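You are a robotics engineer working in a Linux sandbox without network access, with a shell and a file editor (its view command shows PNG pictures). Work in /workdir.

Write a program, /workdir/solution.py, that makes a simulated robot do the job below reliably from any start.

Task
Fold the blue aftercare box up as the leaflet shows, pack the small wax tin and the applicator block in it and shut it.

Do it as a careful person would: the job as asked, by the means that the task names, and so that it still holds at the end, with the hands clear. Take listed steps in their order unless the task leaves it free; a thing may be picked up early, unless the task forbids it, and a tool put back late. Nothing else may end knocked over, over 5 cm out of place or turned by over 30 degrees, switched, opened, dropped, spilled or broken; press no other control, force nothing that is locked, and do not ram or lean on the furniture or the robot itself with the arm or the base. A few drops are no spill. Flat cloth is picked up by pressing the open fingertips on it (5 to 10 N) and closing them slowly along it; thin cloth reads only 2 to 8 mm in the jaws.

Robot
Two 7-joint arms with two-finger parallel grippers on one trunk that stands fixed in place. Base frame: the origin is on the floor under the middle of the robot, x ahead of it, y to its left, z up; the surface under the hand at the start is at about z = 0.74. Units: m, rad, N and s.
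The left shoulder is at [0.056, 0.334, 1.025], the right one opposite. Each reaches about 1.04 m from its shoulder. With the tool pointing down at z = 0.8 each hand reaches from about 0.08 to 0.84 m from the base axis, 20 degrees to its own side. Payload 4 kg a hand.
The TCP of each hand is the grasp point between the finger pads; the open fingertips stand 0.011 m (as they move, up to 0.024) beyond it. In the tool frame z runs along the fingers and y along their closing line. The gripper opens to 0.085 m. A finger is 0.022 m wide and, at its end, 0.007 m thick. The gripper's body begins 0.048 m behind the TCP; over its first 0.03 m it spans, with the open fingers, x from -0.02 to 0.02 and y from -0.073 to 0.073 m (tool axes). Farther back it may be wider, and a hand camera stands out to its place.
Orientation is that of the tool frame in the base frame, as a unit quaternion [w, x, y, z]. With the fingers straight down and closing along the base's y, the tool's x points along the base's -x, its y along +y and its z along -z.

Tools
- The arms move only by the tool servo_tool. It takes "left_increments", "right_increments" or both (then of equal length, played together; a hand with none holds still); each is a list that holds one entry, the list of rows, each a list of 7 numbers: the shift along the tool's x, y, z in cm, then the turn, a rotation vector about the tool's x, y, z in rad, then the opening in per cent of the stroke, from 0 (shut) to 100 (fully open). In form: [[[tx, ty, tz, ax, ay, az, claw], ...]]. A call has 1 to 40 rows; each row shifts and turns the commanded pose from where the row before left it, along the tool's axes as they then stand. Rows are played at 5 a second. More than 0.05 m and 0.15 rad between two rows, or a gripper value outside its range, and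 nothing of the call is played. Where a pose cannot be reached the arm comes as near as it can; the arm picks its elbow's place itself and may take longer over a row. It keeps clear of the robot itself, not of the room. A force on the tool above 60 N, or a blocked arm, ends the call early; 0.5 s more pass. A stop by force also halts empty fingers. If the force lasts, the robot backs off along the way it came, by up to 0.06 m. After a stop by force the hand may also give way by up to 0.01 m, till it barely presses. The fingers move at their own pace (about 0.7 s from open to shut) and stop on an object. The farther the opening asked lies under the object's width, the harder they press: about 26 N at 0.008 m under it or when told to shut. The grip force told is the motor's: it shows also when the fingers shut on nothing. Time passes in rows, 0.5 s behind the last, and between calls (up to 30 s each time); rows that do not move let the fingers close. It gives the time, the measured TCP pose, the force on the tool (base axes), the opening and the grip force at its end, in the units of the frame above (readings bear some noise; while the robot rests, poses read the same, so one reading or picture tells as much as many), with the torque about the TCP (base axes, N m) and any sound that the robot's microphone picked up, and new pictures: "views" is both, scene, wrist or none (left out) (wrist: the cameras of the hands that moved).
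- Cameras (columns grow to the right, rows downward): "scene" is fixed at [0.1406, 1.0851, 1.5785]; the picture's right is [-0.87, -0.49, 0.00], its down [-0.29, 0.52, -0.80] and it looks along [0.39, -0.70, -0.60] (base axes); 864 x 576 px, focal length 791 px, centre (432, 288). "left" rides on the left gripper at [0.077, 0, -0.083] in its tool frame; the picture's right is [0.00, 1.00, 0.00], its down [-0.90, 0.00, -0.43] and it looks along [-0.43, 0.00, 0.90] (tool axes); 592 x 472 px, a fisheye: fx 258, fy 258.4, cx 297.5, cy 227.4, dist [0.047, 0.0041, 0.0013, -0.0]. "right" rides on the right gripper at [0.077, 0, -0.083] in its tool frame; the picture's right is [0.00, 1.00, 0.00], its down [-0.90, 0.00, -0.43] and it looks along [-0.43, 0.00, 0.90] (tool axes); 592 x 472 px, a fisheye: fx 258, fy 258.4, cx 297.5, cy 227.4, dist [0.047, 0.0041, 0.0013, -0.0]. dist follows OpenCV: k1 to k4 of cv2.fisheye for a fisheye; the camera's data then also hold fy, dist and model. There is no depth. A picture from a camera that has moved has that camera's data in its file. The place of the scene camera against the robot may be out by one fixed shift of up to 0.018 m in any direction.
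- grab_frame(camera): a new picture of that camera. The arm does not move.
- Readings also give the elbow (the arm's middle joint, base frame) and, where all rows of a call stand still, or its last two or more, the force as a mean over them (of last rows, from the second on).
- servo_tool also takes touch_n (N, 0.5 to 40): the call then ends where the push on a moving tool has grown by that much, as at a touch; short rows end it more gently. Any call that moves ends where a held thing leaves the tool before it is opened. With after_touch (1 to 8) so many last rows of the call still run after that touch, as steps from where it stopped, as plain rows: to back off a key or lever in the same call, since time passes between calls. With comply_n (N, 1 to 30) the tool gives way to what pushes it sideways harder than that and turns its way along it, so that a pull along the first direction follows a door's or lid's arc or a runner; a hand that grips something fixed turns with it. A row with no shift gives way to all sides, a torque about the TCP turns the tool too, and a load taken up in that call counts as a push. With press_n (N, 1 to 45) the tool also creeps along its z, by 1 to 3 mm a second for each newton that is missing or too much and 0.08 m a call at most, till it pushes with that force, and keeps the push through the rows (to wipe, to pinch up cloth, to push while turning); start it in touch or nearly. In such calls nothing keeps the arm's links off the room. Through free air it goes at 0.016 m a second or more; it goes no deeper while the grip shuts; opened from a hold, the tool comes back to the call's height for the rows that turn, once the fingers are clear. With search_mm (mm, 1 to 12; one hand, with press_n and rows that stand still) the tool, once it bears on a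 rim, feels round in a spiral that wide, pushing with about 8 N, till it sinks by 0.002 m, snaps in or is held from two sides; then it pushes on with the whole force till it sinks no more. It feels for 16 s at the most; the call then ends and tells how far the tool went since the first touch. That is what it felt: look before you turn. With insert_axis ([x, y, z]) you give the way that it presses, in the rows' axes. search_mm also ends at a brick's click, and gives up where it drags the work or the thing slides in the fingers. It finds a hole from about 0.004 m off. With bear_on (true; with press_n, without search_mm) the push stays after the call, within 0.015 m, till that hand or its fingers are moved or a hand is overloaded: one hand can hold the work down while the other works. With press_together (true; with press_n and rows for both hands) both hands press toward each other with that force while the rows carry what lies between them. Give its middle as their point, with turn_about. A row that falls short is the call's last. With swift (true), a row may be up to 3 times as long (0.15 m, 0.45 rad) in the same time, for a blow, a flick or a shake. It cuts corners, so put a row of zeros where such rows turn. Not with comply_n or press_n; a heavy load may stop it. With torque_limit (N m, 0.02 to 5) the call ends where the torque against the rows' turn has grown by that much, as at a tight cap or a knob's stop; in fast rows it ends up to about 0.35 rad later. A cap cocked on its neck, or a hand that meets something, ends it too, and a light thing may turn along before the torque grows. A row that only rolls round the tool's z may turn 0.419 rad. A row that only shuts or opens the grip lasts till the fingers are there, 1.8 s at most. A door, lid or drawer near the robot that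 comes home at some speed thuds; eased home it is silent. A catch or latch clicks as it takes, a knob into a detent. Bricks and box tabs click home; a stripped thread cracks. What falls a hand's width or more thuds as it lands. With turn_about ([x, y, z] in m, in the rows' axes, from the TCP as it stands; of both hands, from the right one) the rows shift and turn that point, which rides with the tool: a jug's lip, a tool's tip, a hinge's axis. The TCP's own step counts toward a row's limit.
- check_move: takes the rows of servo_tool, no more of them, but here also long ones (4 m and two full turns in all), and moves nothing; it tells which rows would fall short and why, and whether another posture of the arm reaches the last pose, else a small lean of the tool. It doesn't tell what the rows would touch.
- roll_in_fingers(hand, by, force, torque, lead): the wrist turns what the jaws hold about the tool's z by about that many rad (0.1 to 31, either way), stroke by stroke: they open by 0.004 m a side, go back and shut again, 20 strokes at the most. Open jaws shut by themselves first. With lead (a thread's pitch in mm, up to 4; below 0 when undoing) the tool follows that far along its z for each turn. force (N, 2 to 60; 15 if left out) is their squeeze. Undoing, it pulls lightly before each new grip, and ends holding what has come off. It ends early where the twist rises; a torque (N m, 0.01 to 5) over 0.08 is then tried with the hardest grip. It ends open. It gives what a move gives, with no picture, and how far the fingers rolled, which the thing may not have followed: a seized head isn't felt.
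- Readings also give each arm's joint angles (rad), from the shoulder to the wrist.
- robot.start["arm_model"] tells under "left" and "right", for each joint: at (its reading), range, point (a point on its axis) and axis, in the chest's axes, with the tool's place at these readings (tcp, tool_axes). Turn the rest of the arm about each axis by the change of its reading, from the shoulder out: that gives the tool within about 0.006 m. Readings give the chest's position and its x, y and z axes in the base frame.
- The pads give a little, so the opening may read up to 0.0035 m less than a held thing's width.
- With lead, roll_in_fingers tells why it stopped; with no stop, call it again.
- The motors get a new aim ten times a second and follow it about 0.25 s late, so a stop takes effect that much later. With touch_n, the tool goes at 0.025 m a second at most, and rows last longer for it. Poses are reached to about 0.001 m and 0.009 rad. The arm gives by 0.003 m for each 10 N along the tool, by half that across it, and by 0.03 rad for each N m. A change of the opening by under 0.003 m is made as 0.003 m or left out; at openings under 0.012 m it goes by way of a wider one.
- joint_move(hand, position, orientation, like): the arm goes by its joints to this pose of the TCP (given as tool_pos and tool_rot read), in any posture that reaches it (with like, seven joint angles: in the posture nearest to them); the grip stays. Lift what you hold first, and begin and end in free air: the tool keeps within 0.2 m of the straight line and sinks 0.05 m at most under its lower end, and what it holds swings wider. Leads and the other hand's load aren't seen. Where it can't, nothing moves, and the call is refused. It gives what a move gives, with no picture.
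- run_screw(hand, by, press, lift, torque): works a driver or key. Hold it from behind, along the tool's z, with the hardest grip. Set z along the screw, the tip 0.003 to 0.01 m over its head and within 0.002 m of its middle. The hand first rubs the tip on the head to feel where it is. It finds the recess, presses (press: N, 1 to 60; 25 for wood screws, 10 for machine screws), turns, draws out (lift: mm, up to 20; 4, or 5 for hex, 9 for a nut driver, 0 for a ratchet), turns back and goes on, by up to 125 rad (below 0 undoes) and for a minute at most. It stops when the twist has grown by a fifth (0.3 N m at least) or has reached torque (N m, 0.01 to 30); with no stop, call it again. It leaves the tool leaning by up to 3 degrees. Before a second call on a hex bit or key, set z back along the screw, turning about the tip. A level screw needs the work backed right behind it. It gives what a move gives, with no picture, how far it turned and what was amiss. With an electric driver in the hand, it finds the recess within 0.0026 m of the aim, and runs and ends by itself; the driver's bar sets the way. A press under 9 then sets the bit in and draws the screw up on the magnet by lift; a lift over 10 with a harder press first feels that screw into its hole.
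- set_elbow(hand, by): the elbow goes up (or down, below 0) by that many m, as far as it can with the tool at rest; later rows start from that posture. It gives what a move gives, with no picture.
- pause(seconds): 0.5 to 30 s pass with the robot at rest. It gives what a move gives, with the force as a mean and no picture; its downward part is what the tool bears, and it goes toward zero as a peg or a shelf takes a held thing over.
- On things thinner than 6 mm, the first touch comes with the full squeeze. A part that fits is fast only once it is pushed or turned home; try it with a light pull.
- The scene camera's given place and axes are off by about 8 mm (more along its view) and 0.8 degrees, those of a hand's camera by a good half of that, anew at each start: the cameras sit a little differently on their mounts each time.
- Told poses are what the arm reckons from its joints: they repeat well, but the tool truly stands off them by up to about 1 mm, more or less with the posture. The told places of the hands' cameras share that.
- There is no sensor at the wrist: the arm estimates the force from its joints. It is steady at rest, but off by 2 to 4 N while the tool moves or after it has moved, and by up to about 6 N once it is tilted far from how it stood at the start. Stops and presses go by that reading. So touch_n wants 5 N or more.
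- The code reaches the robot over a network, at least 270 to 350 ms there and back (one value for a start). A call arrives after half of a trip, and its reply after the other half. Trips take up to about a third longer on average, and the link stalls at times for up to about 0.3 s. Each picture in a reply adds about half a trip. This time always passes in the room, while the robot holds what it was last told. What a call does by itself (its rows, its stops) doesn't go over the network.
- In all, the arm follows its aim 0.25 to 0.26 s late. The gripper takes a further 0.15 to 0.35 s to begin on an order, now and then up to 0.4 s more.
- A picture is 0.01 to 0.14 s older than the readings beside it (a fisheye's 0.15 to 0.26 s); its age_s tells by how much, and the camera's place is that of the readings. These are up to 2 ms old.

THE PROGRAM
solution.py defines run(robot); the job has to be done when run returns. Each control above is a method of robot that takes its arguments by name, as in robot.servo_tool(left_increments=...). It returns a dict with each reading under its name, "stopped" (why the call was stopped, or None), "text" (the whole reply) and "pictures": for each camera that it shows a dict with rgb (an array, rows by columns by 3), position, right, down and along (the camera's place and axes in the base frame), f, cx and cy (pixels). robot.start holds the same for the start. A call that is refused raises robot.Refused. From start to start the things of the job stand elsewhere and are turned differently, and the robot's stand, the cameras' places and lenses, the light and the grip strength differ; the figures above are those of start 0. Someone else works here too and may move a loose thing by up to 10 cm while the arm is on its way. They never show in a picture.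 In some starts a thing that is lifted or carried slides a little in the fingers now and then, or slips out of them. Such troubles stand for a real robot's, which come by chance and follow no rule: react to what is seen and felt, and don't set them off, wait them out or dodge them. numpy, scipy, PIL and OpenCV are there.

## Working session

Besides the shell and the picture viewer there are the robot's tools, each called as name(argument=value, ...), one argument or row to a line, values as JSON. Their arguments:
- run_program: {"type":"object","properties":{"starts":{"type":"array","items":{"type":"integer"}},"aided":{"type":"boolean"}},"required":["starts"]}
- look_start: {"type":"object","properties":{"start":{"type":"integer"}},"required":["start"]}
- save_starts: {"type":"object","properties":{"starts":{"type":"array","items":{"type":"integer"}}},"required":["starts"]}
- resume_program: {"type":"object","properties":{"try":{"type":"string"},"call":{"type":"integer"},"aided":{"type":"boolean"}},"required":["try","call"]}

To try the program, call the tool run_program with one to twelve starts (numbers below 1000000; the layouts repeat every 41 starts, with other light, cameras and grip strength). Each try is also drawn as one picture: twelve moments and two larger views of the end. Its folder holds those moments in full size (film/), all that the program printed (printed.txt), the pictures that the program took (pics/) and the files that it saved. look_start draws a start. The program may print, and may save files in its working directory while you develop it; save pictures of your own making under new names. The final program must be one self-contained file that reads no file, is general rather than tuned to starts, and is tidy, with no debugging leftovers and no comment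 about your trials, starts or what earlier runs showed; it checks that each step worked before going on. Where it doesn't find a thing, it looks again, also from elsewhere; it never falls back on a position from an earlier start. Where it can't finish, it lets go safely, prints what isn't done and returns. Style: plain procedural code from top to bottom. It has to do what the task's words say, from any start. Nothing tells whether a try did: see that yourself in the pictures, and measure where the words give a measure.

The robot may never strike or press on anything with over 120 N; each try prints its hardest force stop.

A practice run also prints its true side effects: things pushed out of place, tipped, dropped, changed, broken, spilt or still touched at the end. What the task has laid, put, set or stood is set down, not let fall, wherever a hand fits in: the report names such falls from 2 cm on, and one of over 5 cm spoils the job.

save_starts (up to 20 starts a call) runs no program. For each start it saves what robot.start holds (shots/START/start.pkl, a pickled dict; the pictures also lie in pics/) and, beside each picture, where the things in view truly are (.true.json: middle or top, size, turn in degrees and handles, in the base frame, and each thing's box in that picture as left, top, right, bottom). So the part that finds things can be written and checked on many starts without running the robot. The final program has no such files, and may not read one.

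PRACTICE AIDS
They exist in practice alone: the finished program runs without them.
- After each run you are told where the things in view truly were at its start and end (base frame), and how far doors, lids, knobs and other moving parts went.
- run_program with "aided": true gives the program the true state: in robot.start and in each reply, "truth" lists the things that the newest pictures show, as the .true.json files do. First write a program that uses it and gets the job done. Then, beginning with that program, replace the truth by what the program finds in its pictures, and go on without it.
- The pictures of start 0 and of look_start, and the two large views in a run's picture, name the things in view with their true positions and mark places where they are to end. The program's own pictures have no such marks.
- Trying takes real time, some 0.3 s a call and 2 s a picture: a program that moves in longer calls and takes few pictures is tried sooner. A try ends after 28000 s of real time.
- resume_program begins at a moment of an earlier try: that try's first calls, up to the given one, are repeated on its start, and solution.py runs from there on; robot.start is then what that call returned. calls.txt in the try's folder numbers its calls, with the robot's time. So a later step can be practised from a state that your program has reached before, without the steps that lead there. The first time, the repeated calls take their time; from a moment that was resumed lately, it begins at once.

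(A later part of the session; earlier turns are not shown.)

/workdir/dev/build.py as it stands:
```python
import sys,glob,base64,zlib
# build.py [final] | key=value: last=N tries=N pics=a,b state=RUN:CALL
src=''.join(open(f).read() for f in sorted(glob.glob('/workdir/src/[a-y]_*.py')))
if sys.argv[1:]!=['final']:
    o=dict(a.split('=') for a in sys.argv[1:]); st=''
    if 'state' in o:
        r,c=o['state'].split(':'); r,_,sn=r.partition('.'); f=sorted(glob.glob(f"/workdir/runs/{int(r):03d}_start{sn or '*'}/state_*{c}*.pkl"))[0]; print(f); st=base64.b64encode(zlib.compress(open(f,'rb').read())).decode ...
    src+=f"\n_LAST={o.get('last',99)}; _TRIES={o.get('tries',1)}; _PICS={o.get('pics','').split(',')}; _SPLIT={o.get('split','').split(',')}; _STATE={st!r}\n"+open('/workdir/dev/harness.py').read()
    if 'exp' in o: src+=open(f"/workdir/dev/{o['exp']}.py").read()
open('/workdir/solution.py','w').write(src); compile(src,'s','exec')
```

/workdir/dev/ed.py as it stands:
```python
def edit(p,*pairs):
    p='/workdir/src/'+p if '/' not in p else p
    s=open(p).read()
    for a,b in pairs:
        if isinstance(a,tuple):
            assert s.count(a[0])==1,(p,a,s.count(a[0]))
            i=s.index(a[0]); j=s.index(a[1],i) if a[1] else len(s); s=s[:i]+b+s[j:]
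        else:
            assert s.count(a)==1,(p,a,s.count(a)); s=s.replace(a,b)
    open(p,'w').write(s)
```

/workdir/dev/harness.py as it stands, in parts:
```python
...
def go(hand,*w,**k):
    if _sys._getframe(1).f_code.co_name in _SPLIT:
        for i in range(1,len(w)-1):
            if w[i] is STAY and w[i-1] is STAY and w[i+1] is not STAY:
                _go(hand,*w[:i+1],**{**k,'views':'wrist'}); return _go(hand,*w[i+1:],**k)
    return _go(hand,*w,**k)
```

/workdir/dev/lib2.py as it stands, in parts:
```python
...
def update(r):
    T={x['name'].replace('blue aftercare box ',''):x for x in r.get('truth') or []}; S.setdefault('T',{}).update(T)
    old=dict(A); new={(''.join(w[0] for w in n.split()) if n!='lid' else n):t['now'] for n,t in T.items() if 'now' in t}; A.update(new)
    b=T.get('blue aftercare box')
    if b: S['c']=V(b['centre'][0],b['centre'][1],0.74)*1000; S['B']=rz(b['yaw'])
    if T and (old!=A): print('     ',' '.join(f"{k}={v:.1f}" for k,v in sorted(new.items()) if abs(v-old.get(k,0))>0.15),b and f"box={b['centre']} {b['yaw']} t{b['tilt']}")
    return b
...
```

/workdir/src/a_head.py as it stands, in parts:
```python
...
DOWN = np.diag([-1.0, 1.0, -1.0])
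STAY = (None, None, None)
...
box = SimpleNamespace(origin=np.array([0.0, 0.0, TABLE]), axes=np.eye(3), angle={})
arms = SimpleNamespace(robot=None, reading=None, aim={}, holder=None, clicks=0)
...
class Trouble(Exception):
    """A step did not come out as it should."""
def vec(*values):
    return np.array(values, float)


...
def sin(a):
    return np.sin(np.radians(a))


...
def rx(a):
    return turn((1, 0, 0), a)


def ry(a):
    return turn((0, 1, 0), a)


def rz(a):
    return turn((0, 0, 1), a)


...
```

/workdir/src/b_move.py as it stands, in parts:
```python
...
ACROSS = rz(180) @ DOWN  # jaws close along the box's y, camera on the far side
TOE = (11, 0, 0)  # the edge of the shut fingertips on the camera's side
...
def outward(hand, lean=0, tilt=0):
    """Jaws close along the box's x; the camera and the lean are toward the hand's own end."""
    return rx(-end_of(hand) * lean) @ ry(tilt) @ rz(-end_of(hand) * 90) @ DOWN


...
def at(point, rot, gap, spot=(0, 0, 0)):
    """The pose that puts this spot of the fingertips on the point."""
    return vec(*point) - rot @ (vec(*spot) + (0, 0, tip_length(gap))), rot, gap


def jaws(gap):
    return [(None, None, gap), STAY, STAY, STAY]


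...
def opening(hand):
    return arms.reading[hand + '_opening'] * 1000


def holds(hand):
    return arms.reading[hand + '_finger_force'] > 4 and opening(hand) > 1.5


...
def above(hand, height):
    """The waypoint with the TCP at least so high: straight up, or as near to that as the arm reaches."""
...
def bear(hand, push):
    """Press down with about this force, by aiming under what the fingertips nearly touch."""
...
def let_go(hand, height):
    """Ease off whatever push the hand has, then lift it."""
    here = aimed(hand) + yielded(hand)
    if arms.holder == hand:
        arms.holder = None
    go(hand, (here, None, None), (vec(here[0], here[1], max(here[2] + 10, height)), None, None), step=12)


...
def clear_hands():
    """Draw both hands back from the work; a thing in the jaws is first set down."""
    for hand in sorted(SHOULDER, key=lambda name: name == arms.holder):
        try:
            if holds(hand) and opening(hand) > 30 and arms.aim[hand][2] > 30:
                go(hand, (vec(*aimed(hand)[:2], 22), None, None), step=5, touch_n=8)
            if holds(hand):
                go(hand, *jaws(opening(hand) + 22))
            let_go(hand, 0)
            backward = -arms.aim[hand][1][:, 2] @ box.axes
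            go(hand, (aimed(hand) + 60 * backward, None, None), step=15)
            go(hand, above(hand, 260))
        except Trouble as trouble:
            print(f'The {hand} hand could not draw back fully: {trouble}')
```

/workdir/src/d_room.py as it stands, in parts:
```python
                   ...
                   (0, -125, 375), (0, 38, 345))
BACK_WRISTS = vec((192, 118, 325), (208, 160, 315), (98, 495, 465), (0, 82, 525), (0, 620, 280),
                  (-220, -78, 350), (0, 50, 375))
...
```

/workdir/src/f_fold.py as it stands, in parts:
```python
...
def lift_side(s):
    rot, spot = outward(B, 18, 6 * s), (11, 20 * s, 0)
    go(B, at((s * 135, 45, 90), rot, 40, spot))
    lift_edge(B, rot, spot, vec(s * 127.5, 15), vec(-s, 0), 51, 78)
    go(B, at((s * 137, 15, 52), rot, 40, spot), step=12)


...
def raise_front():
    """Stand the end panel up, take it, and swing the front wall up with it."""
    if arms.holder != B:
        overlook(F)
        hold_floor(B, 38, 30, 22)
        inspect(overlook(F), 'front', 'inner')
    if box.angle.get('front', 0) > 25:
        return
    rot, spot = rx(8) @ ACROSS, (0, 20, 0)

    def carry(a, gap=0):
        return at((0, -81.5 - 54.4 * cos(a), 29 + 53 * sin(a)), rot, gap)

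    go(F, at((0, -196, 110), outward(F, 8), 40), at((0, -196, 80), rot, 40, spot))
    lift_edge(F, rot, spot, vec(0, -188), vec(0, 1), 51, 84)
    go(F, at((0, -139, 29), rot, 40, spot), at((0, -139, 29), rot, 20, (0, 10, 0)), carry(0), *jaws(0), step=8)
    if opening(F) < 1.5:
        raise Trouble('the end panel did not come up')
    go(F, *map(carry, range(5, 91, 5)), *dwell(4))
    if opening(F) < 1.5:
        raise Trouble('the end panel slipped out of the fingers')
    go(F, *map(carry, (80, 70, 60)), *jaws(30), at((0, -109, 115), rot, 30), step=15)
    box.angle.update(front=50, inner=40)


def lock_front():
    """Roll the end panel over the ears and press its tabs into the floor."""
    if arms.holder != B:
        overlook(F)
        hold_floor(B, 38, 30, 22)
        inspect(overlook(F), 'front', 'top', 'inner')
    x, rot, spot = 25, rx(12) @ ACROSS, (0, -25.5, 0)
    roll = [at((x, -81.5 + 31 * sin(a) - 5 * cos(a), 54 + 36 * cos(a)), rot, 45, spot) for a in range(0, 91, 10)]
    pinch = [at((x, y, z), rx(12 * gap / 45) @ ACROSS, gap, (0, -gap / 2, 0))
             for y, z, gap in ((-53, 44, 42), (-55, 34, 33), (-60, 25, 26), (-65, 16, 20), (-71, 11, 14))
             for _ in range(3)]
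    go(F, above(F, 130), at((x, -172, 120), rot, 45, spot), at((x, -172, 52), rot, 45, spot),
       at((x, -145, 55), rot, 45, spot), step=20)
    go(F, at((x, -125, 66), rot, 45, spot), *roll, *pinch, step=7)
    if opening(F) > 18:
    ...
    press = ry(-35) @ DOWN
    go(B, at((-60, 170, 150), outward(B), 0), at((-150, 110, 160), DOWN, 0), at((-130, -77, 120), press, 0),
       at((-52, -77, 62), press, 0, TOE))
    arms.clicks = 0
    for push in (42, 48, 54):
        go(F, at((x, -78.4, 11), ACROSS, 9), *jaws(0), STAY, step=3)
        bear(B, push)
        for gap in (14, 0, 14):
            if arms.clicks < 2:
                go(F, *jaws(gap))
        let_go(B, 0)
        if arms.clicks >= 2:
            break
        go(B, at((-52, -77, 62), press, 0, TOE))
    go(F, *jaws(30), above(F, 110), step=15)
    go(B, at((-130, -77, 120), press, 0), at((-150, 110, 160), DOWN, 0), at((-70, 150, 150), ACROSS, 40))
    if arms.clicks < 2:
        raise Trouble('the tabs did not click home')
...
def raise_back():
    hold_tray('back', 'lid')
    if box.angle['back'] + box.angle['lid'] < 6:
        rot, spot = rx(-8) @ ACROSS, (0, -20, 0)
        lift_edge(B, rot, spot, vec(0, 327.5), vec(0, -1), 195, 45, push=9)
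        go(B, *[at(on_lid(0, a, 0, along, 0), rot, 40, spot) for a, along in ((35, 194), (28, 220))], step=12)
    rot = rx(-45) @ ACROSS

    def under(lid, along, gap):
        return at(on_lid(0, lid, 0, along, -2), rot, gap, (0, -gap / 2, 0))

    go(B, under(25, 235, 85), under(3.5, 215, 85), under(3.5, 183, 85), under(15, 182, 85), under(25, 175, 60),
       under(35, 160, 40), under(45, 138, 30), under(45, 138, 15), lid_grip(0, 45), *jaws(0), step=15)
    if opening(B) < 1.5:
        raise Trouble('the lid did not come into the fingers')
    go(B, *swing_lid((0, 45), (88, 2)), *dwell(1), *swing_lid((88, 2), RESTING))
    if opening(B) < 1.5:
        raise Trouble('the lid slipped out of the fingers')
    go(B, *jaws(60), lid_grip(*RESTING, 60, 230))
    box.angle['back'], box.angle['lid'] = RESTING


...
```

resume_program(
  try="073_start17",
  call=80,
  aided=true,
)

```text
start 17: the program ran to its end; ended at 360 s after 13 calls; force stops 0; side effects: care box is still touched; care box inner is still touched; picture: runs/074_start17/film.png
truly, at the start (base frame, m): blue aftercare box middle [0.619, 0.323, 0.741], turned 161.0 degrees; small wax tin middle [0.5, -0.127, 0.749], turned -17.0 degrees; blue aftercare box inside top [0.618, 0.322, 0.743], turned 161.0 degrees; applicator block middle [0.633, -0.135, 0.749], turned -20.0 degrees; blue aftercare box right side middle [0.522, 0.357, 0.741], turned to -0.0 degrees (shut 90.0, open 0.0); blue aftercare box right front ear middle [0.558, 0.459, 0.741], turned to -0.0 degrees (shut 90.0, open 0.0); blue aftercare box lid flap middle [0.517, 0.034, 0.741], turned to 0.0 degrees (shut 90.0, open 0.0); blue aftercare box front wall middle [0.654, 0.425, 0.741], turned to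 -0.0 degrees (shut 90.0, open 0.0); blue aftercare box wall top middle [0.664, 0.452, 0.741], turned to -0.0 degrees (shut 90.0, open 0.0); blue aftercare box right back ear middle [0.487, 0.256, 0.741], turned to 0.0 degrees (shut 90.0, open 0.0); blue aftercare box inner wall middle [0.673, 0.479, 0.741], turned to 0.0 degrees (shut 90.0, open 0.0); blue aftercare box back wall middle [0.583, 0.222, 0.741], turned to -0.0 degrees (shut 90.0, open 0.0); blue aftercare box left lid wing middle [0.635, 0.092, 0.741], turned to 0.0 degrees (shut 90.0, open 0.0); blue aftercare box lid middle [0.549, 0.126, 0.741], turned to 0.0 degrees (shut 90.0, open 0.0); blue aftercare box left side middle [0.715, 0.289, 0.741], turned to -0.0 degrees (shut 90.0, open 0.0); blue aftercare box left front ear middle [0.75, 0.391, 0.741], turned to -0.0 degrees (shut 90.0, open 0.0)
truly, at the end (base frame, m): blue aftercare box middle [0.475, 0.203, 0.741], turned 176.0 degrees; small wax tin middle [0.497, -0.156, 0.749], turned -16.0 degrees; blue aftercare box inside top [0.475, 0.202, 0.743], turned 176.0 degrees; applicator block middle [0.633, -0.135, 0.749], turned -20.0 degrees; blue aftercare box left front ear middle [0.531, 0.278, 0.77], turned to 89.3 degrees (shut 90.0, open 0.0); blue aftercare box wall top middle [0.481, 0.289, 0.796], turned to 10.5 degrees (shut 90.0, open 0.0); blue aftercare box front wall middle [0.481, 0.287, 0.767], turned to 85.2 degrees (shut 90.0, open 0.0); blue aftercare box inner wall middle [0.479, 0.264, 0.792], turned to 101.3 degrees (shut 90.0, open 0.0); blue aftercare box right back ear middle [0.418, 0.131, 0.77], turned to 93.2 degrees (shut 90.0, open 0.0); blue aftercare box left back ear middle [0.521, 0.123, 0.77], turned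 to 92.1 degrees (shut 90.0, open 0.0); blue aftercare box back wall middle [0.467, 0.096, 0.741], turned to 0.0 degrees (shut 90.0, open 0.0); blue aftercare box right front ear middle [0.43, 0.286, 0.771], turned to 88.9 degrees (shut 90.0, open 0.0); blue aftercare box right side middle [0.395, 0.209, 0.767], turned to 82.7 degrees (shut 90.0, open 0.0); blue aftercare box left side middle [0.555, 0.198, 0.767], turned to 82.9 degrees (shut 90.0, open 0.0); blue aftercare box lid middle [0.46, -0.005, 0.741], turned to -0.0 degrees (shut 90.0, open 0.0); blue aftercare box right lid wing middle [0.368, -0.002, 0.742], turned to 0.0 degrees (shut 90.0, open 0.0)
truly, parts that move: blue aftercare box right side turns from 90 (shut) to 0 (open) degrees: -0 at the start, -0 to 144.2 on the way, 82.7 at the end; blue aftercare box right front ear turns from 90 (shut) to 0 (open) degrees: -0 at the start, -21.9 to 159 on the way, 88.9 at the end; blue aftercare box lid flap turns from 90 (shut) to 0 (open) degrees: 0 at the start, 0 to 0 on the way, -0 at the end; blue aftercare box front wall turns from 90 (shut) to 0 (open) degrees: -0 at the start, -0 to 93.1 on the way, 85.2 at the end; blue aftercare box wall top turns from 90 (shut) to 0 (open) degrees: -0 at the start, -2.8 to 10.5 on the way, 10.5 at the end; blue aftercare box right back ear turns from 90 (shut) to 0 (open) degrees: 0 at the start, -21.9 to 158 on the way, 93.2 at the end; blue aftercare box inner wall turns from 90 (shut) to 0 (open) degrees: 0 at the start, -5.1 to 101.3 on the way, 101.3 at the end; blue aftercare box back wall turns from 90 (shut) to 0 (open) degrees: -0 at the start, -0.1 to -0 on the way, 0 at the end
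The box is folded, packed and shut.
```

```bash
cd /workdir && dev/l 74
```

```text
/workdir/runs/074_start17
81 338s experiment F[25.2 -173.4 67.7] e[0.2 0.6 -0.5] f[-1 -1 -1] o44.9/0 hold[0.1 38.2][2 1 27] 
 T front=49.7 top=1.0 inner=19.7 s+=80.4 e+-=93.8 e++=92.2 s-=80.6 e--=93.7 e-+=93.2 box[0.6 0.8 1.] -0.3d t0
82 341s experiment F[24.9 -122.5 79.3] e[-0.1 0.4 0.1] f[0 -1 -2] o44.9/0 hold[0.1 38.2][2 1 27] 
 T front=81.5 top=2.4 inner=26.4 box[0.6 0.8 1.] -0.3d t0
83 342s experiment F[24.9 -112.6 79.6] e[-0.1 0.3 0.4] f[1 -1 1] o44.9/0 hold[0.1 38.2][2 1 27] 
 T front=89.5 box[0.6 0.8 1.] -0.3d t0
84 344s experiment F[25.4 -107.8 79.8] e[0.4 -0.9 0.6] f[-1 -3 -1] o44.9/0 hold[0.1 38.2][2 2 27] 
 T front=91.4 top=4.4 inner=28.1 e+-=96.7 e--=96.9 box[0.6 0.8 1.] -0.3d t0
85 346s experiment F[25.3 -102 79.5] e[0.3 -1.1 0.3] f[-1 -4 -1] o45.2/0 hold[0.1 38.2][2 1 27] 
 T front=92.6 top=5.3 inner=31.5 e+-=104.9 e--=105.3 box[0.6 0.8 1.] -0.3d t0
86 347s experiment F[25.6 -95.3 79] e[0.6 -0.4 0.8] f[-1 -5 0] o46.1/0 hold[0.1 38.2][2 1 27] 
 T top=7.0 inner=37.4 e+-=106.6 e--=107.1 box[0.6 0.8 1.] -0.3d t0
87 349s experiment F[25.6 -89.3 76.5] e[0.6 -1.4 1.3] f[1 -5 2] o46.7/0 hold[0.1 38.2][2 1 27] 
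 T top=8.4 inner=43.6 e+-=108.4 e--=109.2 box[0.6 0.8 1.] -0.3d t0
88 351s experiment F[25.6 -79.8 69.8] e[0.6 0.2 1.6] f[2 -3 3] o48.5/0 hold[0.1 38.2][2 1 27] 
 T top=10.3 inner=54.7 e+-=108.9 e--=109.8 box[0.6 0.8 1.] -0.3d t0
89 353s experiment F[25.5 -76.3 62.2] e[0.5 1.2 2.5] f[0 -2 4] o46.7/1 hold[0.1 38.2][2 2 27] 
 T front=87.4 inner=68.8 e+-=93.8 e--=93.7 box[0.6 0.8 1.] -0.3d t0
90 355s experiment F[25.9 -74.2 57.2] e[0.9 0.4 4.6] f[-1 -1 9] o40.5/5 hold[0.1 38.2][2 1 27] 
 T top=8.9 inner=72.5 box[0.6 0.8 1.] -0.3d t0
91 357s experiment F[26.3 -75.6 51] e[1.3 -0.1 5.6] f[-1 0 12] o36.0/6 hold[0.1 38.2][2 1 27] 
 T front=88.7 inner=83.7 box[0.6 0.8 1.] -0.3d t0
92 358s experiment F[26.5 -75.5 45.7] e[1.5 1.5 8] f[-2 0 15] o37.2/8 hold[0.1 38.2][2 1 26] 
 T inner=92.2 s+=80.7 e+-=95.2 e--=94.8 box[0.6 0.8 1.] -0.3d t0
93 360s experiment F[26.6 -77 41.6] e[1.6 2.5 7.9] f[-4 1 16] o36.4/5 hold[0.2 38.2][2 1 27] 
 T front=86.3 top=10.1 inner=100.4 s+=82.7 e+-=91.0 s-=82.6 e--=90.5 box[0.6 0.8 1.] -0.3d t0
```

```bash
cd /workdir && ls runs/074_start17/pics | head -40; cat dev/mont.py
```

```text
114_left.json
114_left.png
114_right.json
114_right.png
115_left.json
115_left.png
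115_right.json
115_right.png
116_left.json
116_left.png
116_right.json
116_right.png
117_left.json
117_left.png
117_right.json
117_right.png
118_left.json
118_left.png
118_right.json
118_right.png
119_left.json
119_left.png
119_right.json
119_right.png
120_left.json
120_left.png
120_right.json
120_right.png
121_left.json
121_left.png
121_right.json
121_right.png
122_left.json
122_left.png
122_right.json
122_right.png
124_left.json
124_left.png
124_right.json
124_right.png
import sys,glob,os
from PIL import Image, ImageDraw
# usage: mont.py cols scale files...   (files relative to latest run or with run prefix N:)
cols=int(sys.argv[1]); sc=float(sys.argv[2])
last=sorted(glob.glob('/workdir/runs/*'))[-1]
fs=[]
for a in sys.argv[3:]:
    if ':' in a: n,a=a.split(':'); n,_,st=n.partition('.'); last=glob.glob(f"/workdir/runs/{int(n):03d}_start{st or '*'}")[0]
    fs+=sorted(glob.glob(f'{last}/{a}' if '/' in a else f'{last}/pics/{a}*.png'))
ims=[Image.open(f).convert('RGB') for f in fs]
w=int(max(i.width for i in ims)*sc); h=int(max(i.height for i in ims)*sc)
M=Image.new('RGB',(w*cols,h*((len(ims)+cols-1)//cols)))
for k,(i,f) in enumerate(zip(ims,fs)):
    i=i.resize((int(i.width*sc),int(i.height*sc)),Image.LANCZOS).point(lambda v:int(255*(v/255)**0.75)); ImageDraw.Draw(i).text((3,3),os.path.basename(f),fill=(255,255,0)); M.paste(i,(k%cols*w,k//cols*h))
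M.save('/workdir/dev/m.png'); print(M.size,len(ims))
```

```bash
cd /workdir && python3 dev/mont.py 3 0.9 74:117_left 74:121_left 74:127_left 74:117_right 74:121_right 74:127_right
```

```text
(1596, 848) 6
```

View /workdir/dev/m.png

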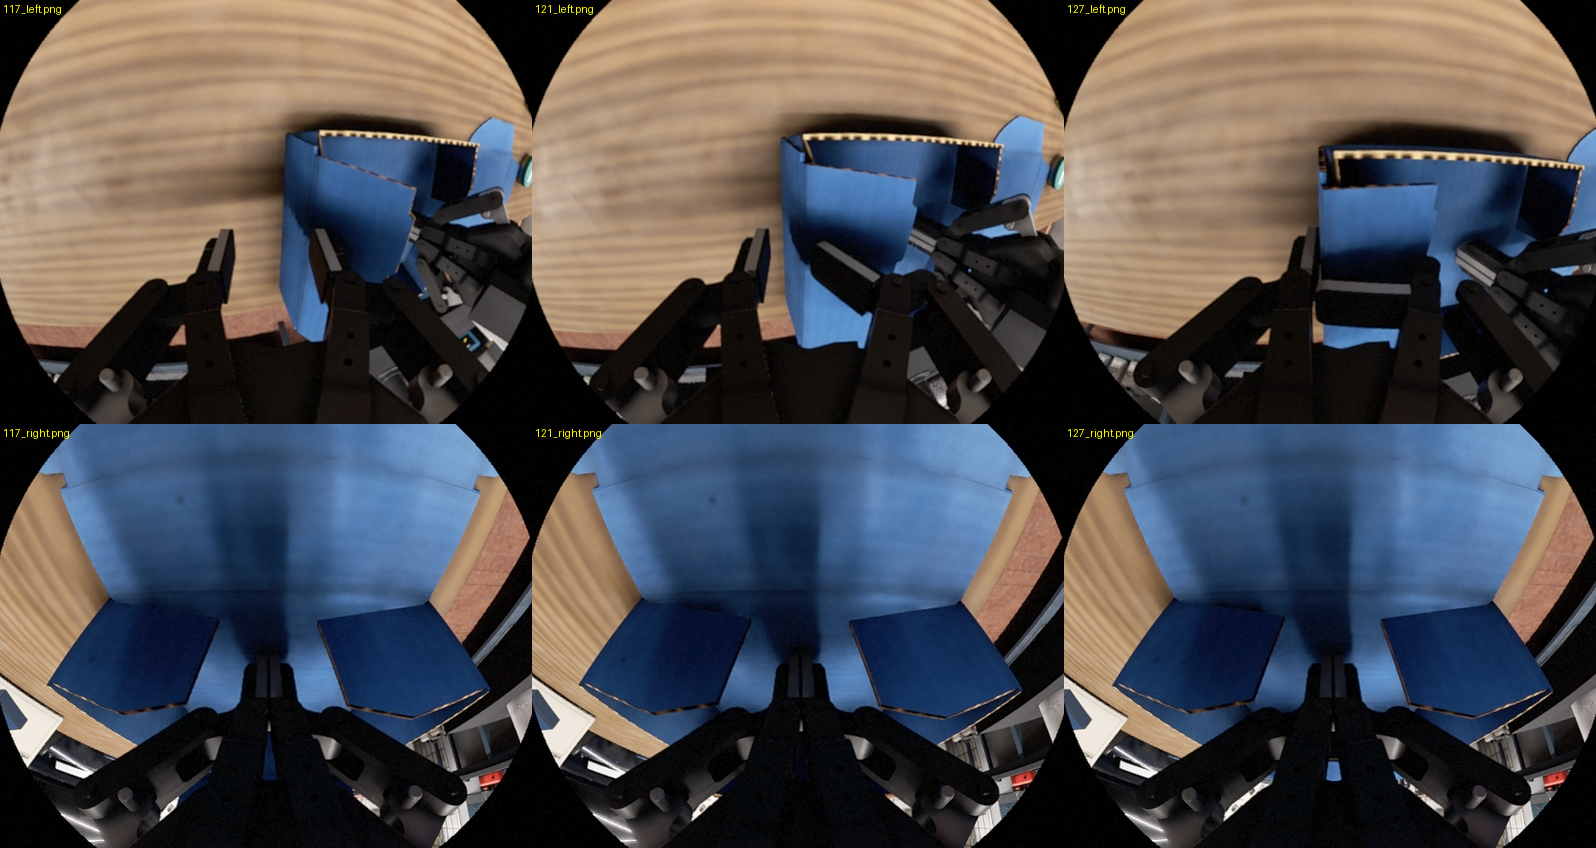

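```bash
cd /workdir && cat > dev/x40.py <<'E'
def experiment():
    def roll(front, fold):
        point = vec(25, -81.6, 1.5) + rx(-front) @ (vec(0, -57, 0) + rx(-fold) @ (0, -41, 0))
        gap = 4 + 41 * sin(max(fold, 90))
        return at(point, rx(np.interp(fold, (45, 90, 165), (25, 14, 0))) @ ACROSS, gap, (0, -gap / 2, 0))
    rest=20
    go(F, above(F, 130), at((25,-180,130), rx(25) @ ACROSS, 45), roll(25, rest), step=20, views='wrist')
    go(F, *[roll(a, rest) for a in range(30,91,10)], step=7, views='wrist')
    for fs in ((30,40,50),(60,70,80,90),(100,110,110),(120,120,130,130),(140,140,140,148,148,148),(156,156,156,165,165,165)):
        go(F, *[roll(90,a) for a in fs], step=7, views='wrist')
    go(F, at((25,-78,11),ACROSS,14), STAY, step=3, views='wrist')
    go(F, at((25,-78.4,11),ACROSS,9), *jaws(0), step=3, views='wrist')
E
python3 dev/build.py state=73.17:080_lock_front exp=x40
```

```text
/workdir/runs/073_start17/state_080_lock_front.pkl
```

resume_program(
  try="073_start17",
  call=80,
  aided=true,
)

```text
start 17: the program ran to its end; ended at 365 s after 11 calls; force stops 0; side effects: care box is still touched; care box front is still touched; care box inner is still touched; picture: runs/075_start17/film.png
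truly, at the start (base frame, m): blue aftercare box middle [0.619, 0.323, 0.741], turned 161.0 degrees; small wax tin middle [0.5, -0.127, 0.749], turned -17.0 degrees; blue aftercare box inside top [0.618, 0.322, 0.743], turned 161.0 degrees; applicator block middle [0.633, -0.135, 0.749], turned -20.0 degrees; blue aftercare box right side middle [0.522, 0.357, 0.741], turned to -0.0 degrees (shut 90.0, open 0.0); blue aftercare box right front ear middle [0.558, 0.459, 0.741], turned to -0.0 degrees (shut 90.0, open 0.0); blue aftercare box lid flap middle [0.517, 0.034, 0.741], turned to 0.0 degrees (shut 90.0, open 0.0); blue aftercare box front wall middle [0.654, 0.425, 0.741], turned to -0.0 degrees (shut 90.0, open 0.0); blue aftercare box wall top middle [0.664, 0.452, 0.741], turned to -0.0 degrees (shut 90.0, open 0.0); blue aftercare box right back ear middle [0.487, 0.256, 0.741], turned to 0.0 degrees (shut 90.0, open 0.0); blue aftercare box inner wall middle [0.673, 0.479, 0.741], turned to 0.0 degrees (shut 90.0, open 0.0); blue aftercare box back wall middle [0.583, 0.222, 0.741], turned to -0.0 degrees (shut 90.0, open 0.0); blue aftercare box left lid wing middle [0.635, 0.092, 0.741], turned to 0.0 degrees (shut 90.0, open 0.0); blue aftercare box lid middle [0.549, 0.126, 0.741], turned to 0.0 degrees (shut 90.0, open 0.0); blue aftercare box left side middle [0.715, 0.289, 0.741], turned to -0.0 degrees (shut 90.0, open 0.0); blue aftercare box left front ear middle [0.75, 0.391, 0.741], turned to -0.0 degrees (shut 90.0, open 0.0)
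truly, at the end (base frame, m): blue aftercare box middle [0.476, 0.204, 0.741], turned 176.0 degrees; small wax tin middle [0.497, -0.156, 0.749], turned -16.0 degrees; blue aftercare box inside top [0.475, 0.203, 0.743], turned 176.0 degrees; applicator block middle [0.633, -0.135, 0.749], turned -20.0 degrees; blue aftercare box left front ear middle [0.529, 0.279, 0.768], turned to 90.0 degrees (shut 90.0, open 0.0); blue aftercare box inner wall middle [0.481, 0.28, 0.771], turned to 121.1 degrees (shut 90.0, open 0.0); blue aftercare box front wall middle [0.481, 0.286, 0.767], turned to 90.5 degrees (shut 90.0, open 0.0); blue aftercare box wall top middle [0.481, 0.282, 0.794], turned to 58.3 degrees (shut 90.0, open 0.0); blue aftercare box right back ear middle [0.421, 0.132, 0.768], turned to 93.2 degrees (shut 90.0, open 0.0); blue aftercare box left back ear middle [0.519, 0.124, 0.768], turned to 92.1 degrees (shut 90.0, open 0.0); blue aftercare box back wall middle [0.468, 0.097, 0.741], turned to 0.0 degrees (shut 90.0, open 0.0); blue aftercare box right side middle [0.398, 0.21, 0.767], turned to 87.8 degrees (shut 90.0, open 0.0); blue aftercare box left side middle [0.553, 0.199, 0.767], turned to 87.8 degrees (shut 90.0, open 0.0); blue aftercare box lid middle [0.46, -0.004, 0.741], turned to -0.0 degrees (shut 90.0, open 0.0); blue aftercare box right lid wing middle [0.369, -0.001, 0.742], turned to 0.0 degrees (shut 90.0, open 0.0); blue aftercare box left lid wing middle [0.552, -0.014, 0.742], turned to 0.0 degrees (shut 90.0, open 0.0)
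truly, parts that move: blue aftercare box right side turns from 90 (shut) to 0 (open) degrees: -0 at the start, -0 to 87.8 on the way, 87.8 at the end; blue aftercare box right front ear turns from 90 (shut) to 0 (open) degrees: -0 at the start, -0 to -0 on the way, -0 at the end; blue aftercare box lid flap turns from 90 (shut) to 0 (open) degrees: 0 at the start, 0 to 0 on the way, 0 at the end; blue aftercare box front wall turns from 90 (shut) to 0 (open) degrees: -0 at the start, -0 to 91.6 on the way, 90.5 at the end; blue aftercare box wall top turns from 90 (shut) to 0 (open) degrees: -0 at the start, -0 to 58.3 on the way, 58.3 at the end; blue aftercare box right back ear turns from 90 (shut) to 0 (open) degrees: 0 at the start, 0 to 93.2 on the way, 93.2 at the end; blue aftercare box inner wall turns from 90 (shut) to 0 (open) degrees: 0 at the start, 0 to 122.8 on the way, 121.1 at the end; blue aftercare box back wall turns from 90 (shut) to 0 (open) degrees: -0 at the start, -0 to -0 on the way, 0 at the end
The box is folded, packed and shut.
```

```bash
cd /workdir && dev/l 75
```

```text
/workdir/runs/075_start17
81 338s experiment F[25.1 -190.7 62.4] e[0.1 0.3 -0.6] f[-1 0 -1] o44.9/0 hold[0.1 38.2][2 1 27] 
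 T front=49.7 top=1.0 inner=19.6 s+=80.4 e+-=93.8 e++=92.2 s-=80.6 e-+=93.2 box[0.6 0.8 1.] -0.3d t0
82 343s experiment F[24.8 -96.1 104.6] e[-0.2 0.2 -0.8] f[-1 -1 -1] o44.9/0 hold[0.1 38.2][2 2 27] 
 T front=87.9 top=3.1 inner=29.4 box[0.6 0.8 1.] -0.3d t0
83 345s experiment F[24.8 -78.4 93.5] e[-0.2 0.3 -0.3] f[0 -3 1] o44.9/0 hold[0.1 38.2][2 1 27] 
 T front=91.0 top=7.2 inner=46.3 box[0.6 0.8 1.] -0.3d t0
84 347s experiment F[25.5 -67.3 72.3] e[0.5 -0.1 0.1] f[-1 -3 2] o45.2/0 hold[0.1 38.2][2 1 27] 
 T front=91.6 top=12.1 inner=79.8 e+-=98.3 box[0.6 0.8 1.] -0.3d t0
85 349s experiment F[25.4 -66.8 66.7] e[0.4 0.8 6.2] f[-3 1 14] o43.2/3 hold[0.1 38.2][2 1 26] 
 T top=10.1 inner=92.1 s+=81.1 e+-=97.2 s-=81.2 box[0.6 0.8 1.] -0.3d t0
86 351s experiment F[25.6 -69.1 54.2] e[0.6 1.1 3.1] f[-2 1 7] o36.4/2 hold[0.2 38.2][2 1 27] 
 T front=90.5 top=13.6 inner=114.7 s+=83.4 e+-=90.6 s-=83.6 box[0.6 0.8 1.] -0.3d t0
87 353s experiment F[25.7 -69.6 49.6] e[0.7 4.4 4.5] f[-2 5 8] o29.6/14 hold[0.2 38.1][2 1 27] 
 T front=89.6 top=23.1 inner=117.8 s+=84.8 e+-=89.5 s-=84.8 box[0.6 0.8 1.] -0.3d t0
88 356s experiment F[25.8 -74.9 42.6] e[0.8 3.4 0.6] f[0 5 2] o16.0/6 hold[0.2 38.1][2 1 27] 
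 T front=90.4 top=43.5 inner=122.8 s+=87.0 s-=87.0 box[0.6 -0.2 1.] -0.3d t0
89 358s experiment F[24.8 -75.4 35.6] e[-0.2 2.6 1.4] f[0 -1 0] o15.6/4 hold[0 38.2][0 0 0] LEFT 3
 T top=48.4 inner=121.7 box[0.6 -0.2 1.] -0.3d t0
90 361s experiment F[25.9 -76.5 35.1] e[0.9 1.5 0.9] f[-1 3 2] o14.8/2 hold[0.8 37.5][0 -1 30] 
 T top=50.1 inner=121.2 box[1.6 -0.3 1.] -0.3d t0
91 365s experiment F[25.8 -79.1 34.6] e[0.8 -0.7 0.1] f[4 0 -3] o9.2/31 hold[0.9 37.5][0 -1 30] 
 T top=58.2 box[1.6 -0.3 1.] -0.3d t0
```

```bash
cd /workdir && cat > /tmp/e.py <<'E'
exec(open('dev/ed.py').read())
edit('f_fold.py',(("    x, rot, spot = 25, rx(12) @ ACROSS","    if arms.clicks < 2:\n        raise"),'''
    def roll(front, fold):
        """A fingertip curls up if it is shoved along the card, so it keeps to one spot of the panel."""
        point = vec(25, -81.6, 1.5) + rx(-front) @ (vec(0, -57, 0) + rx(-fold) @ (0, -41, 0))
        gap = 4 + 41 * sin(max(fold, 90))
        return at(point, rx(np.interp(fold, (45, 90, 165), (25, 14, 0))) @ ACROSS, gap, (0, -gap / 2, 0))

    rest = np.clip(box.angle.get('top', 0) + box.angle['inner'], 20, 90)
    go(F, above(F, 130), at((25, -180, 130), rx(25) @ ACROSS, 45), roll(25, rest), step=25)
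    go(F, *[roll(front, rest) for front in range(30, 91, 10)], *[roll(90, a) for a in np.arange(rest, 105, 8)],
       *[roll(90, a) for a in (110, 120, 130, 140, 148, 156, 165) for _ in range(3)],
       at((25, -78, 11), ACROSS, 14), step=7)
    if opening(F) > 24:
        raise Trouble('the end panel did not roll over')
    let_go(B, 90)
    press = rz(-45) @ ry(-35) @ DOWN
    go(B, at((-70, 30, 120), press, 0), at((-75, -55, 100), press, 0), at((-52, -77, 62), press, 0, TOE))
    arms.clicks = 0
    for push in (42, 48, 54):
        go(F, at((25, -78.4, 11), ACROSS, 9), *jaws(0), STAY, step=3)
        bear(B, push)
        for gap in (14, 0, 14):
            if arms.clicks < 2:
                go(F, *jaws(gap))
        let_go(B, 0)
        if arms.clicks >= 2:
            break
        go(B, at((-52, -77, 62), press, 0, TOE))
    go(F, *jaws(30), above(F, 110), step=15)
    go(B, at((-75, -55, 100), press, 0), at((-70, 120, 170), press, 40))
'''),("box.angle.update(front=50, inner=40)","box.angle.update(front=50, inner=22)"),
("outward(B, 18, 6 * s), (11, 20 * s, 0)","outward(B, 18, 9 * s), (11, 20 * s, 0)"),
("rx(8) @ ACROSS, (0, 20, 0)","rx(9) @ ACROSS, (0, 20, 0)"),("rx(-8) @ ACROSS, (0, -20, 0)","rx(-9) @ ACROSS, (0, -20, 0)"))
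edit('d_room.py',("vec((192, 118, 325)","vec((208, 118, 325)"))
edit('b_move.py',("""            if holds(hand):
                go(hand, *jaws(opening(hand) + 22))
""","""            if opening(hand) > 1.5:
                go(hand, *jaws(min(85, opening(hand) + 22)))
"""))
E
python3 /tmp/e.py; python3 dev/build.py state=73.17:080_lock_front tries=1
```

```text
/workdir/runs/073_start17/state_080_lock_front.pkl
```

resume_program(
  try="073_start17",
  call=80,
  aided=true,
)

```text
start 17: the program ran to its end; ended at 477 s after 40 calls; force stops 0; side effects: none; picture: runs/076_start17/film.png
truly, at the start (base frame, m): blue aftercare box middle [0.619, 0.323, 0.741], turned 161.0 degrees; small wax tin middle [0.5, -0.127, 0.749], turned -17.0 degrees; blue aftercare box inside top [0.618, 0.322, 0.743], turned 161.0 degrees; applicator block middle [0.633, -0.135, 0.749], turned -20.0 degrees; blue aftercare box right side middle [0.522, 0.357, 0.741], turned to -0.0 degrees (shut 90.0, open 0.0); blue aftercare box right front ear middle [0.558, 0.459, 0.741], turned to -0.0 degrees (shut 90.0, open 0.0); blue aftercare box lid flap middle [0.517, 0.034, 0.741], turned to 0.0 degrees (shut 90.0, open 0.0); blue aftercare box front wall middle [0.654, 0.425, 0.741], turned to -0.0 degrees (shut 90.0, open 0.0); blue aftercare box wall top middle [0.664, 0.452, 0.741], turned to -0.0 degrees (shut 90.0, open 0.0); blue aftercare box right back ear middle [0.487, 0.256, 0.741], turned to 0.0 degrees (shut 90.0, open 0.0); blue aftercare box inner wall middle [0.673, 0.479, 0.741], turned to 0.0 degrees (shut 90.0, open 0.0); blue aftercare box back wall middle [0.583, 0.222, 0.741], turned to -0.0 degrees (shut 90.0, open 0.0); blue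 aftercare box left lid wing middle [0.635, 0.092, 0.741], turned to 0.0 degrees (shut 90.0, open 0.0); blue aftercare box lid middle [0.549, 0.126, 0.741], turned to 0.0 degrees (shut 90.0, open 0.0); blue aftercare box left side middle [0.715, 0.289, 0.741], turned to -0.0 degrees (shut 90.0, open 0.0); blue aftercare box left front ear middle [0.75, 0.391, 0.741], turned to -0.0 degrees (shut 90.0, open 0.0)
truly, at the end (base frame, m): blue aftercare box middle [0.474, 0.201, 0.741], turned 176.0 degrees; small wax tin middle [0.497, -0.157, 0.749], turned -16.0 degrees; blue aftercare box inside top [0.474, 0.199, 0.743], turned 176.0 degrees; applicator block middle [0.633, -0.135, 0.749], turned -20.0 degrees; blue aftercare box lid flap middle [0.451, -0.095, 0.8], turned to 14.0 degrees (shut 90.0, open 0.0); blue aftercare box wall top middle [0.48, 0.279, 0.793], turned to 80.3 degrees (shut 90.0, open 0.0); blue aftercare box inner wall middle [0.48, 0.276, 0.768], turned to 98.8 degrees (shut 90.0, open 0.0); blue aftercare box left lid wing middle [0.542, -0.009, 0.784], turned to 52.8 degrees (shut 90.0, open 0.0); blue aftercare box lid middle [0.458, -0.004, 0.768], turned to 10.6 degrees (shut 90.0, open 0.0); blue aftercare box front wall middle [0.48, 0.283, 0.767], turned to 89.5 degrees (shut 90.0, open 0.0); blue aftercare box right lid wing middle [0.375, 0.003, 0.784], turned to 53.4 degrees (shut 90.0, open 0.0); blue aftercare box right side middle [0.397, 0.207, 0.767], turned to 88.8 degrees (shut 90.0, open 0.0); blue aftercare box left side middle [0.551, 0.195, 0.767], turned to 88.8 degrees (shut 90.0, open 0.0); blue aftercare box right back ear middle [0.42, 0.128, 0.768], turned to 93.1 degrees (shut 90.0, open 0.0); blue aftercare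 box left back ear middle [0.517, 0.12, 0.768], turned to 92.0 degrees (shut 90.0, open 0.0); blue aftercare box back wall middle [0.466, 0.094, 0.744], turned to 5.6 degrees (shut 90.0, open 0.0)
truly, parts that move: blue aftercare box right side turns from 90 (shut) to 0 (open) degrees: -0 at the start, -0 to 88.8 on the way, 88.8 at the end; blue aftercare box right front ear turns from 90 (shut) to 0 (open) degrees: -0 at the start, -0 to 89.6 on the way, 89.6 at the end; blue aftercare box lid flap turns from 90 (shut) to 0 (open) degrees: 0 at the start, -1.9 to 23.8 on the way, 14 at the end; blue aftercare box front wall turns from 90 (shut) to 0 (open) degrees: -0 at the start, -0 to 90.6 on the way, 89.5 at the end; blue aftercare box wall top turns from 90 (shut) to 0 (open) degrees: -0 at the start, -0 to 80.4 on the way, 80.3 at the end; blue aftercare box right back ear turns from 90 (shut) to 0 (open) degrees: 0 at the start, 0 to 93.2 on the way, 93.1 at the end; blue aftercare box inner wall turns from 90 (shut) to 0 (open) degrees: 0 at the start, 0 to 123.3 on the way, 98.8 at the end; blue aftercare box back wall turns from 90 (shut) to 0 (open) degrees: -0 at the start, -1 to 29.7 on the way, 5.6 at the end
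Trying to fold the wings: the lid did not come into the fingers
Not done: fold the wings; fold the flap; pack the tin; pack the block; shut the lid
```

```bash
cd /workdir && dev/l 76 . 150 190
```

```text
/workdir/runs/076_start17
== lock_front at call 80 [474.4 203.8] -3.7
81 337s lock_front F[25 -179 70.8] e[0 0.4 -0.3] f[-1 0 0] o44.9/0 hold[0.1 38.2][2 1 27] 
82 346s lock_front F[25.8 -68.6 52.8] e[0.8 3.6 5.3] f[-3 4 12] o32.5/6 hold[0.2 38.2][2 1 27] 
83 348s lock_front F[26.3 -70 49.7] e[1.3 8 15.5] f[1 -3 -2] o29.6/11 hold[0.5 37.6][2 1 1] LEFT 3
84 352s lock_front F[26.4 -78.3 36.4] e[1.4 -0.3 2.2] f[2 -2 3] o9.2/28 hold[0.4 38.2][3 -1 29] 
85 353s let_go<lock_front B[0.3 38.6 29.5] e[-0.1 0.4 -60.5] f[1 1 2] o0.0/20 LEFT 1
86 356s let_go<lock_front B[1 37.4 89.4] e[0.7 -0.7 -0.6] f[1 0 -2] o0.0/25 
87 360s lock_front B[-55.2 -73.5 86.8] e[0.2 0.1 -1.2] f[0 -1 -2] o0.0/25 
88 363s lock_front F[24.3 -77 35.8] e[-0.7 1.4 1.3] f[0 1 -3] o9.2/25 
89 366s bear<lock_front B[-55.2 -72.8 81.7] e[3.1 -5.1 17.7] f[1 -2 18] o0.0/25 
90 367s bear<lock_front B[-55.3 -73.1 81.4] e[3.6 -6.1 24.4] f[-1 1 26] o0.0/26 
91 369s lock_front F[24.6 -76.5 35.9] e[-0.4 1.9 1.4] f[-2 1 -2] o14.5/0 hold[-55.2 -73.5][0 1 25] 
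92 371s lock_front F[24.4 -76.8 35.9] e[-0.6 1.6 1.4] f[1 -1 0] o9.2/30 hold[-55.2 -73.1][0 2 25] 
93 373s lock_front F[23.9 -77.2 35.7] e[-1.1 1.2 1.2] f[1 -2 -2] o14.5/0 hold[-55.1 -73.2][0 1 25] heard: click, click
94 375s let_go<lock_front B[-55.3 -73.1 89] e[-0.2 0 -1] f[0 -1 -2] o0.0/25 
95 378s lock_front F[24.7 -76.8 111.7] e[-0.3 1.6 1.7] f[1 1 -2] o30.4/0 
96 380s lock_front B[-78.5 128.6 186.3] e[-0.2 0.3 -0.5] f[1 -1 -1] o39.9/0 
== raise_back at call 96 [474.4 203.8] -3.7
97 386s hold_tray<raise_back B[-69.6 190.2 240.3] e[0.4 0.2 -0.7] f[-1 -1 -2] o85.2/0 
98 390s hold_floor<hold_tray F[-0.5 -29.3 33.6] e[-0.5 1.3 0.6] f[0 1 -1] o0.0/23 
99 392s bear<hold_floor F[-0.9 -29.4 27.5] e[2.3 1.8 8.2] f[1 0 13] o0.0/21 
100 394s bear<hold_floor F[-1 -29.4 27.3] e[3.1 2.8 13.7] f[0 0 23] o0.0/21 
101 395s hold_tray<raise_back B[-70.4 190.9 240.5] e[-0.4 0.9 -0.5] f[0 -1 0] o85.2/0 hold[-1 -29.4][0 0 22] 
 T front=89.5 top=80.3 inner=98.8 s+=88.8 e+-=89.6 e++=92.0 s-=88.8 e--=89.6 e-+=93.1 box[1.8 2.7 1.] -0.3d t0
 SEE box[1.9 -0.2 1.] -0.5d t0 back -1/0 lid 2/-0
102 402s lift_edge<raise_back B[0.7 321.9 25] e[0.7 1.9 4.7] f[-1 3 11] o41.1/2 hold[-0.8 -32.3][0 0 22] 
103 405s lift_edge<raise_back B[1 309.1 25.7] e[1 7.2 0.1] f[1 13 4] o42.3/7 hold[-0.8 -32.6][0 -1 22] 
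104 410s lift_edge<raise_back B[0.9 249 161] e[0.9 3.5 1] f[-1 8 4] o41.1/4 hold[-0.5 -34][0 -1 22] 
105 412s raise_back B[0.4 309.7 127.8] e[0.4 -0.7 -0.3] f[0 0 -2] o39.9/0 hold[-0.5 -34][0 -1 23] 
106 419s raise_back B[-0.4 243.6 116] e[-0.4 -3.6 0] f[1 -5 -1] o3.6/26 hold[-0.6 -34][0 -1 23] 
107 425s raise_back B[-0.1 224.6 153.5] e[-0.1 -4 0.1] f[1 -9 -8] o3.2/26 hold[-0.6 -32.1][-1 2 23] 
108 429s raise_back B[-0.5 283.9 218.1] e[-0.5 0.6 -0.5] f[2 -1 -3] o60.0/0 hold[-0.8 -31.9][0 1 23] 
== fold_wings at call 108 [474.1 200.9] -3.5
109 432s hold_tray<fold_wings B[-70.2 189.8 240.1] e[-0.2 -0.2 -0.9] f[-1 -1 -2] o84.8/0 hold[-0.8 -32][0 1 23] 
 T back=29.7 flap=6.2 box[0.8 -1.1 1.] -0.5d t0
 SEE box[1.4 -0.7 1.] -0.3d t0 back 30/30 lid 12/-99 w- 1/0 w+ -3/-99
110 442s break_wing<fold_wings B[-98.2 203.5 122.7] e[-0.2 0 -0.8] f[2 0 -3] o3.2/26 hold[-0.4 -31.5][0 1 23] 
111 449s break_wing<fold_wings B[-86.3 274.4 240.4] e[0.2 0.8 -0.1] f[0 0 0] o20.1/0 hold[-0.6 -28.7][1 4 23] 
112 455s break_wing<fold_wings B[97.9 203.3 122.6] e[-0.1 -0.2 -0.9] f[1 0 0] o2.7/26 hold[-0.7 -28.8][1 4 23] 
113 462s break_wing<fold_wings B[86.2 273.8 239.8] e[-0.3 0.2 -0.7] f[0 0 -2] o20.1/0 hold[-1.6 -28.4][0 5 23] 
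114 468s fold_wings B[-0.2 223.3 145.8] e[-0.2 0.5 -0.7] f[1 0 -3] o0.0/21 hold[-1.2 -30.5][-2 6 26] 
== TROUBLE the lid did not come into the fingers
115 469s let_go<clear_hands B[-0.4 223.5 155.6] e[-0.2 0.2 -0.2] f[1 0 -1] o0.0/21 hold[-1.2 -30.5][-2 6 26] 
116 470s clear_hands B[-0.1 262.7 201] e[0.1 0.8 -0.8] f[1 0 -3] o0.0/22 hold[-1.2 -30.5][-2 6 25] 
117 472s clear_hands B[-0.6 262.5 259.7] e[-0.4 0.6 -0.3] f[0 0 -3] o0.0/21 hold[-1.2 -30.5][-2 6 25] 
118 473s let_go<clear_hands F[-2.5 -29.3 39.3] e[-1.3 1.2 1.8] f[0 -2 -2] o0.0/24 
119 475s clear_hands F[-2.2 -45.1 97.2] e[-1 1 1.7] f[1 -1 -2] o0.0/24 
120 477s clear_hands F[-2.2 -45.2 261.8] e[-1.1 0.9 1.8] f[0 -2 -2] o0.0/23 
```

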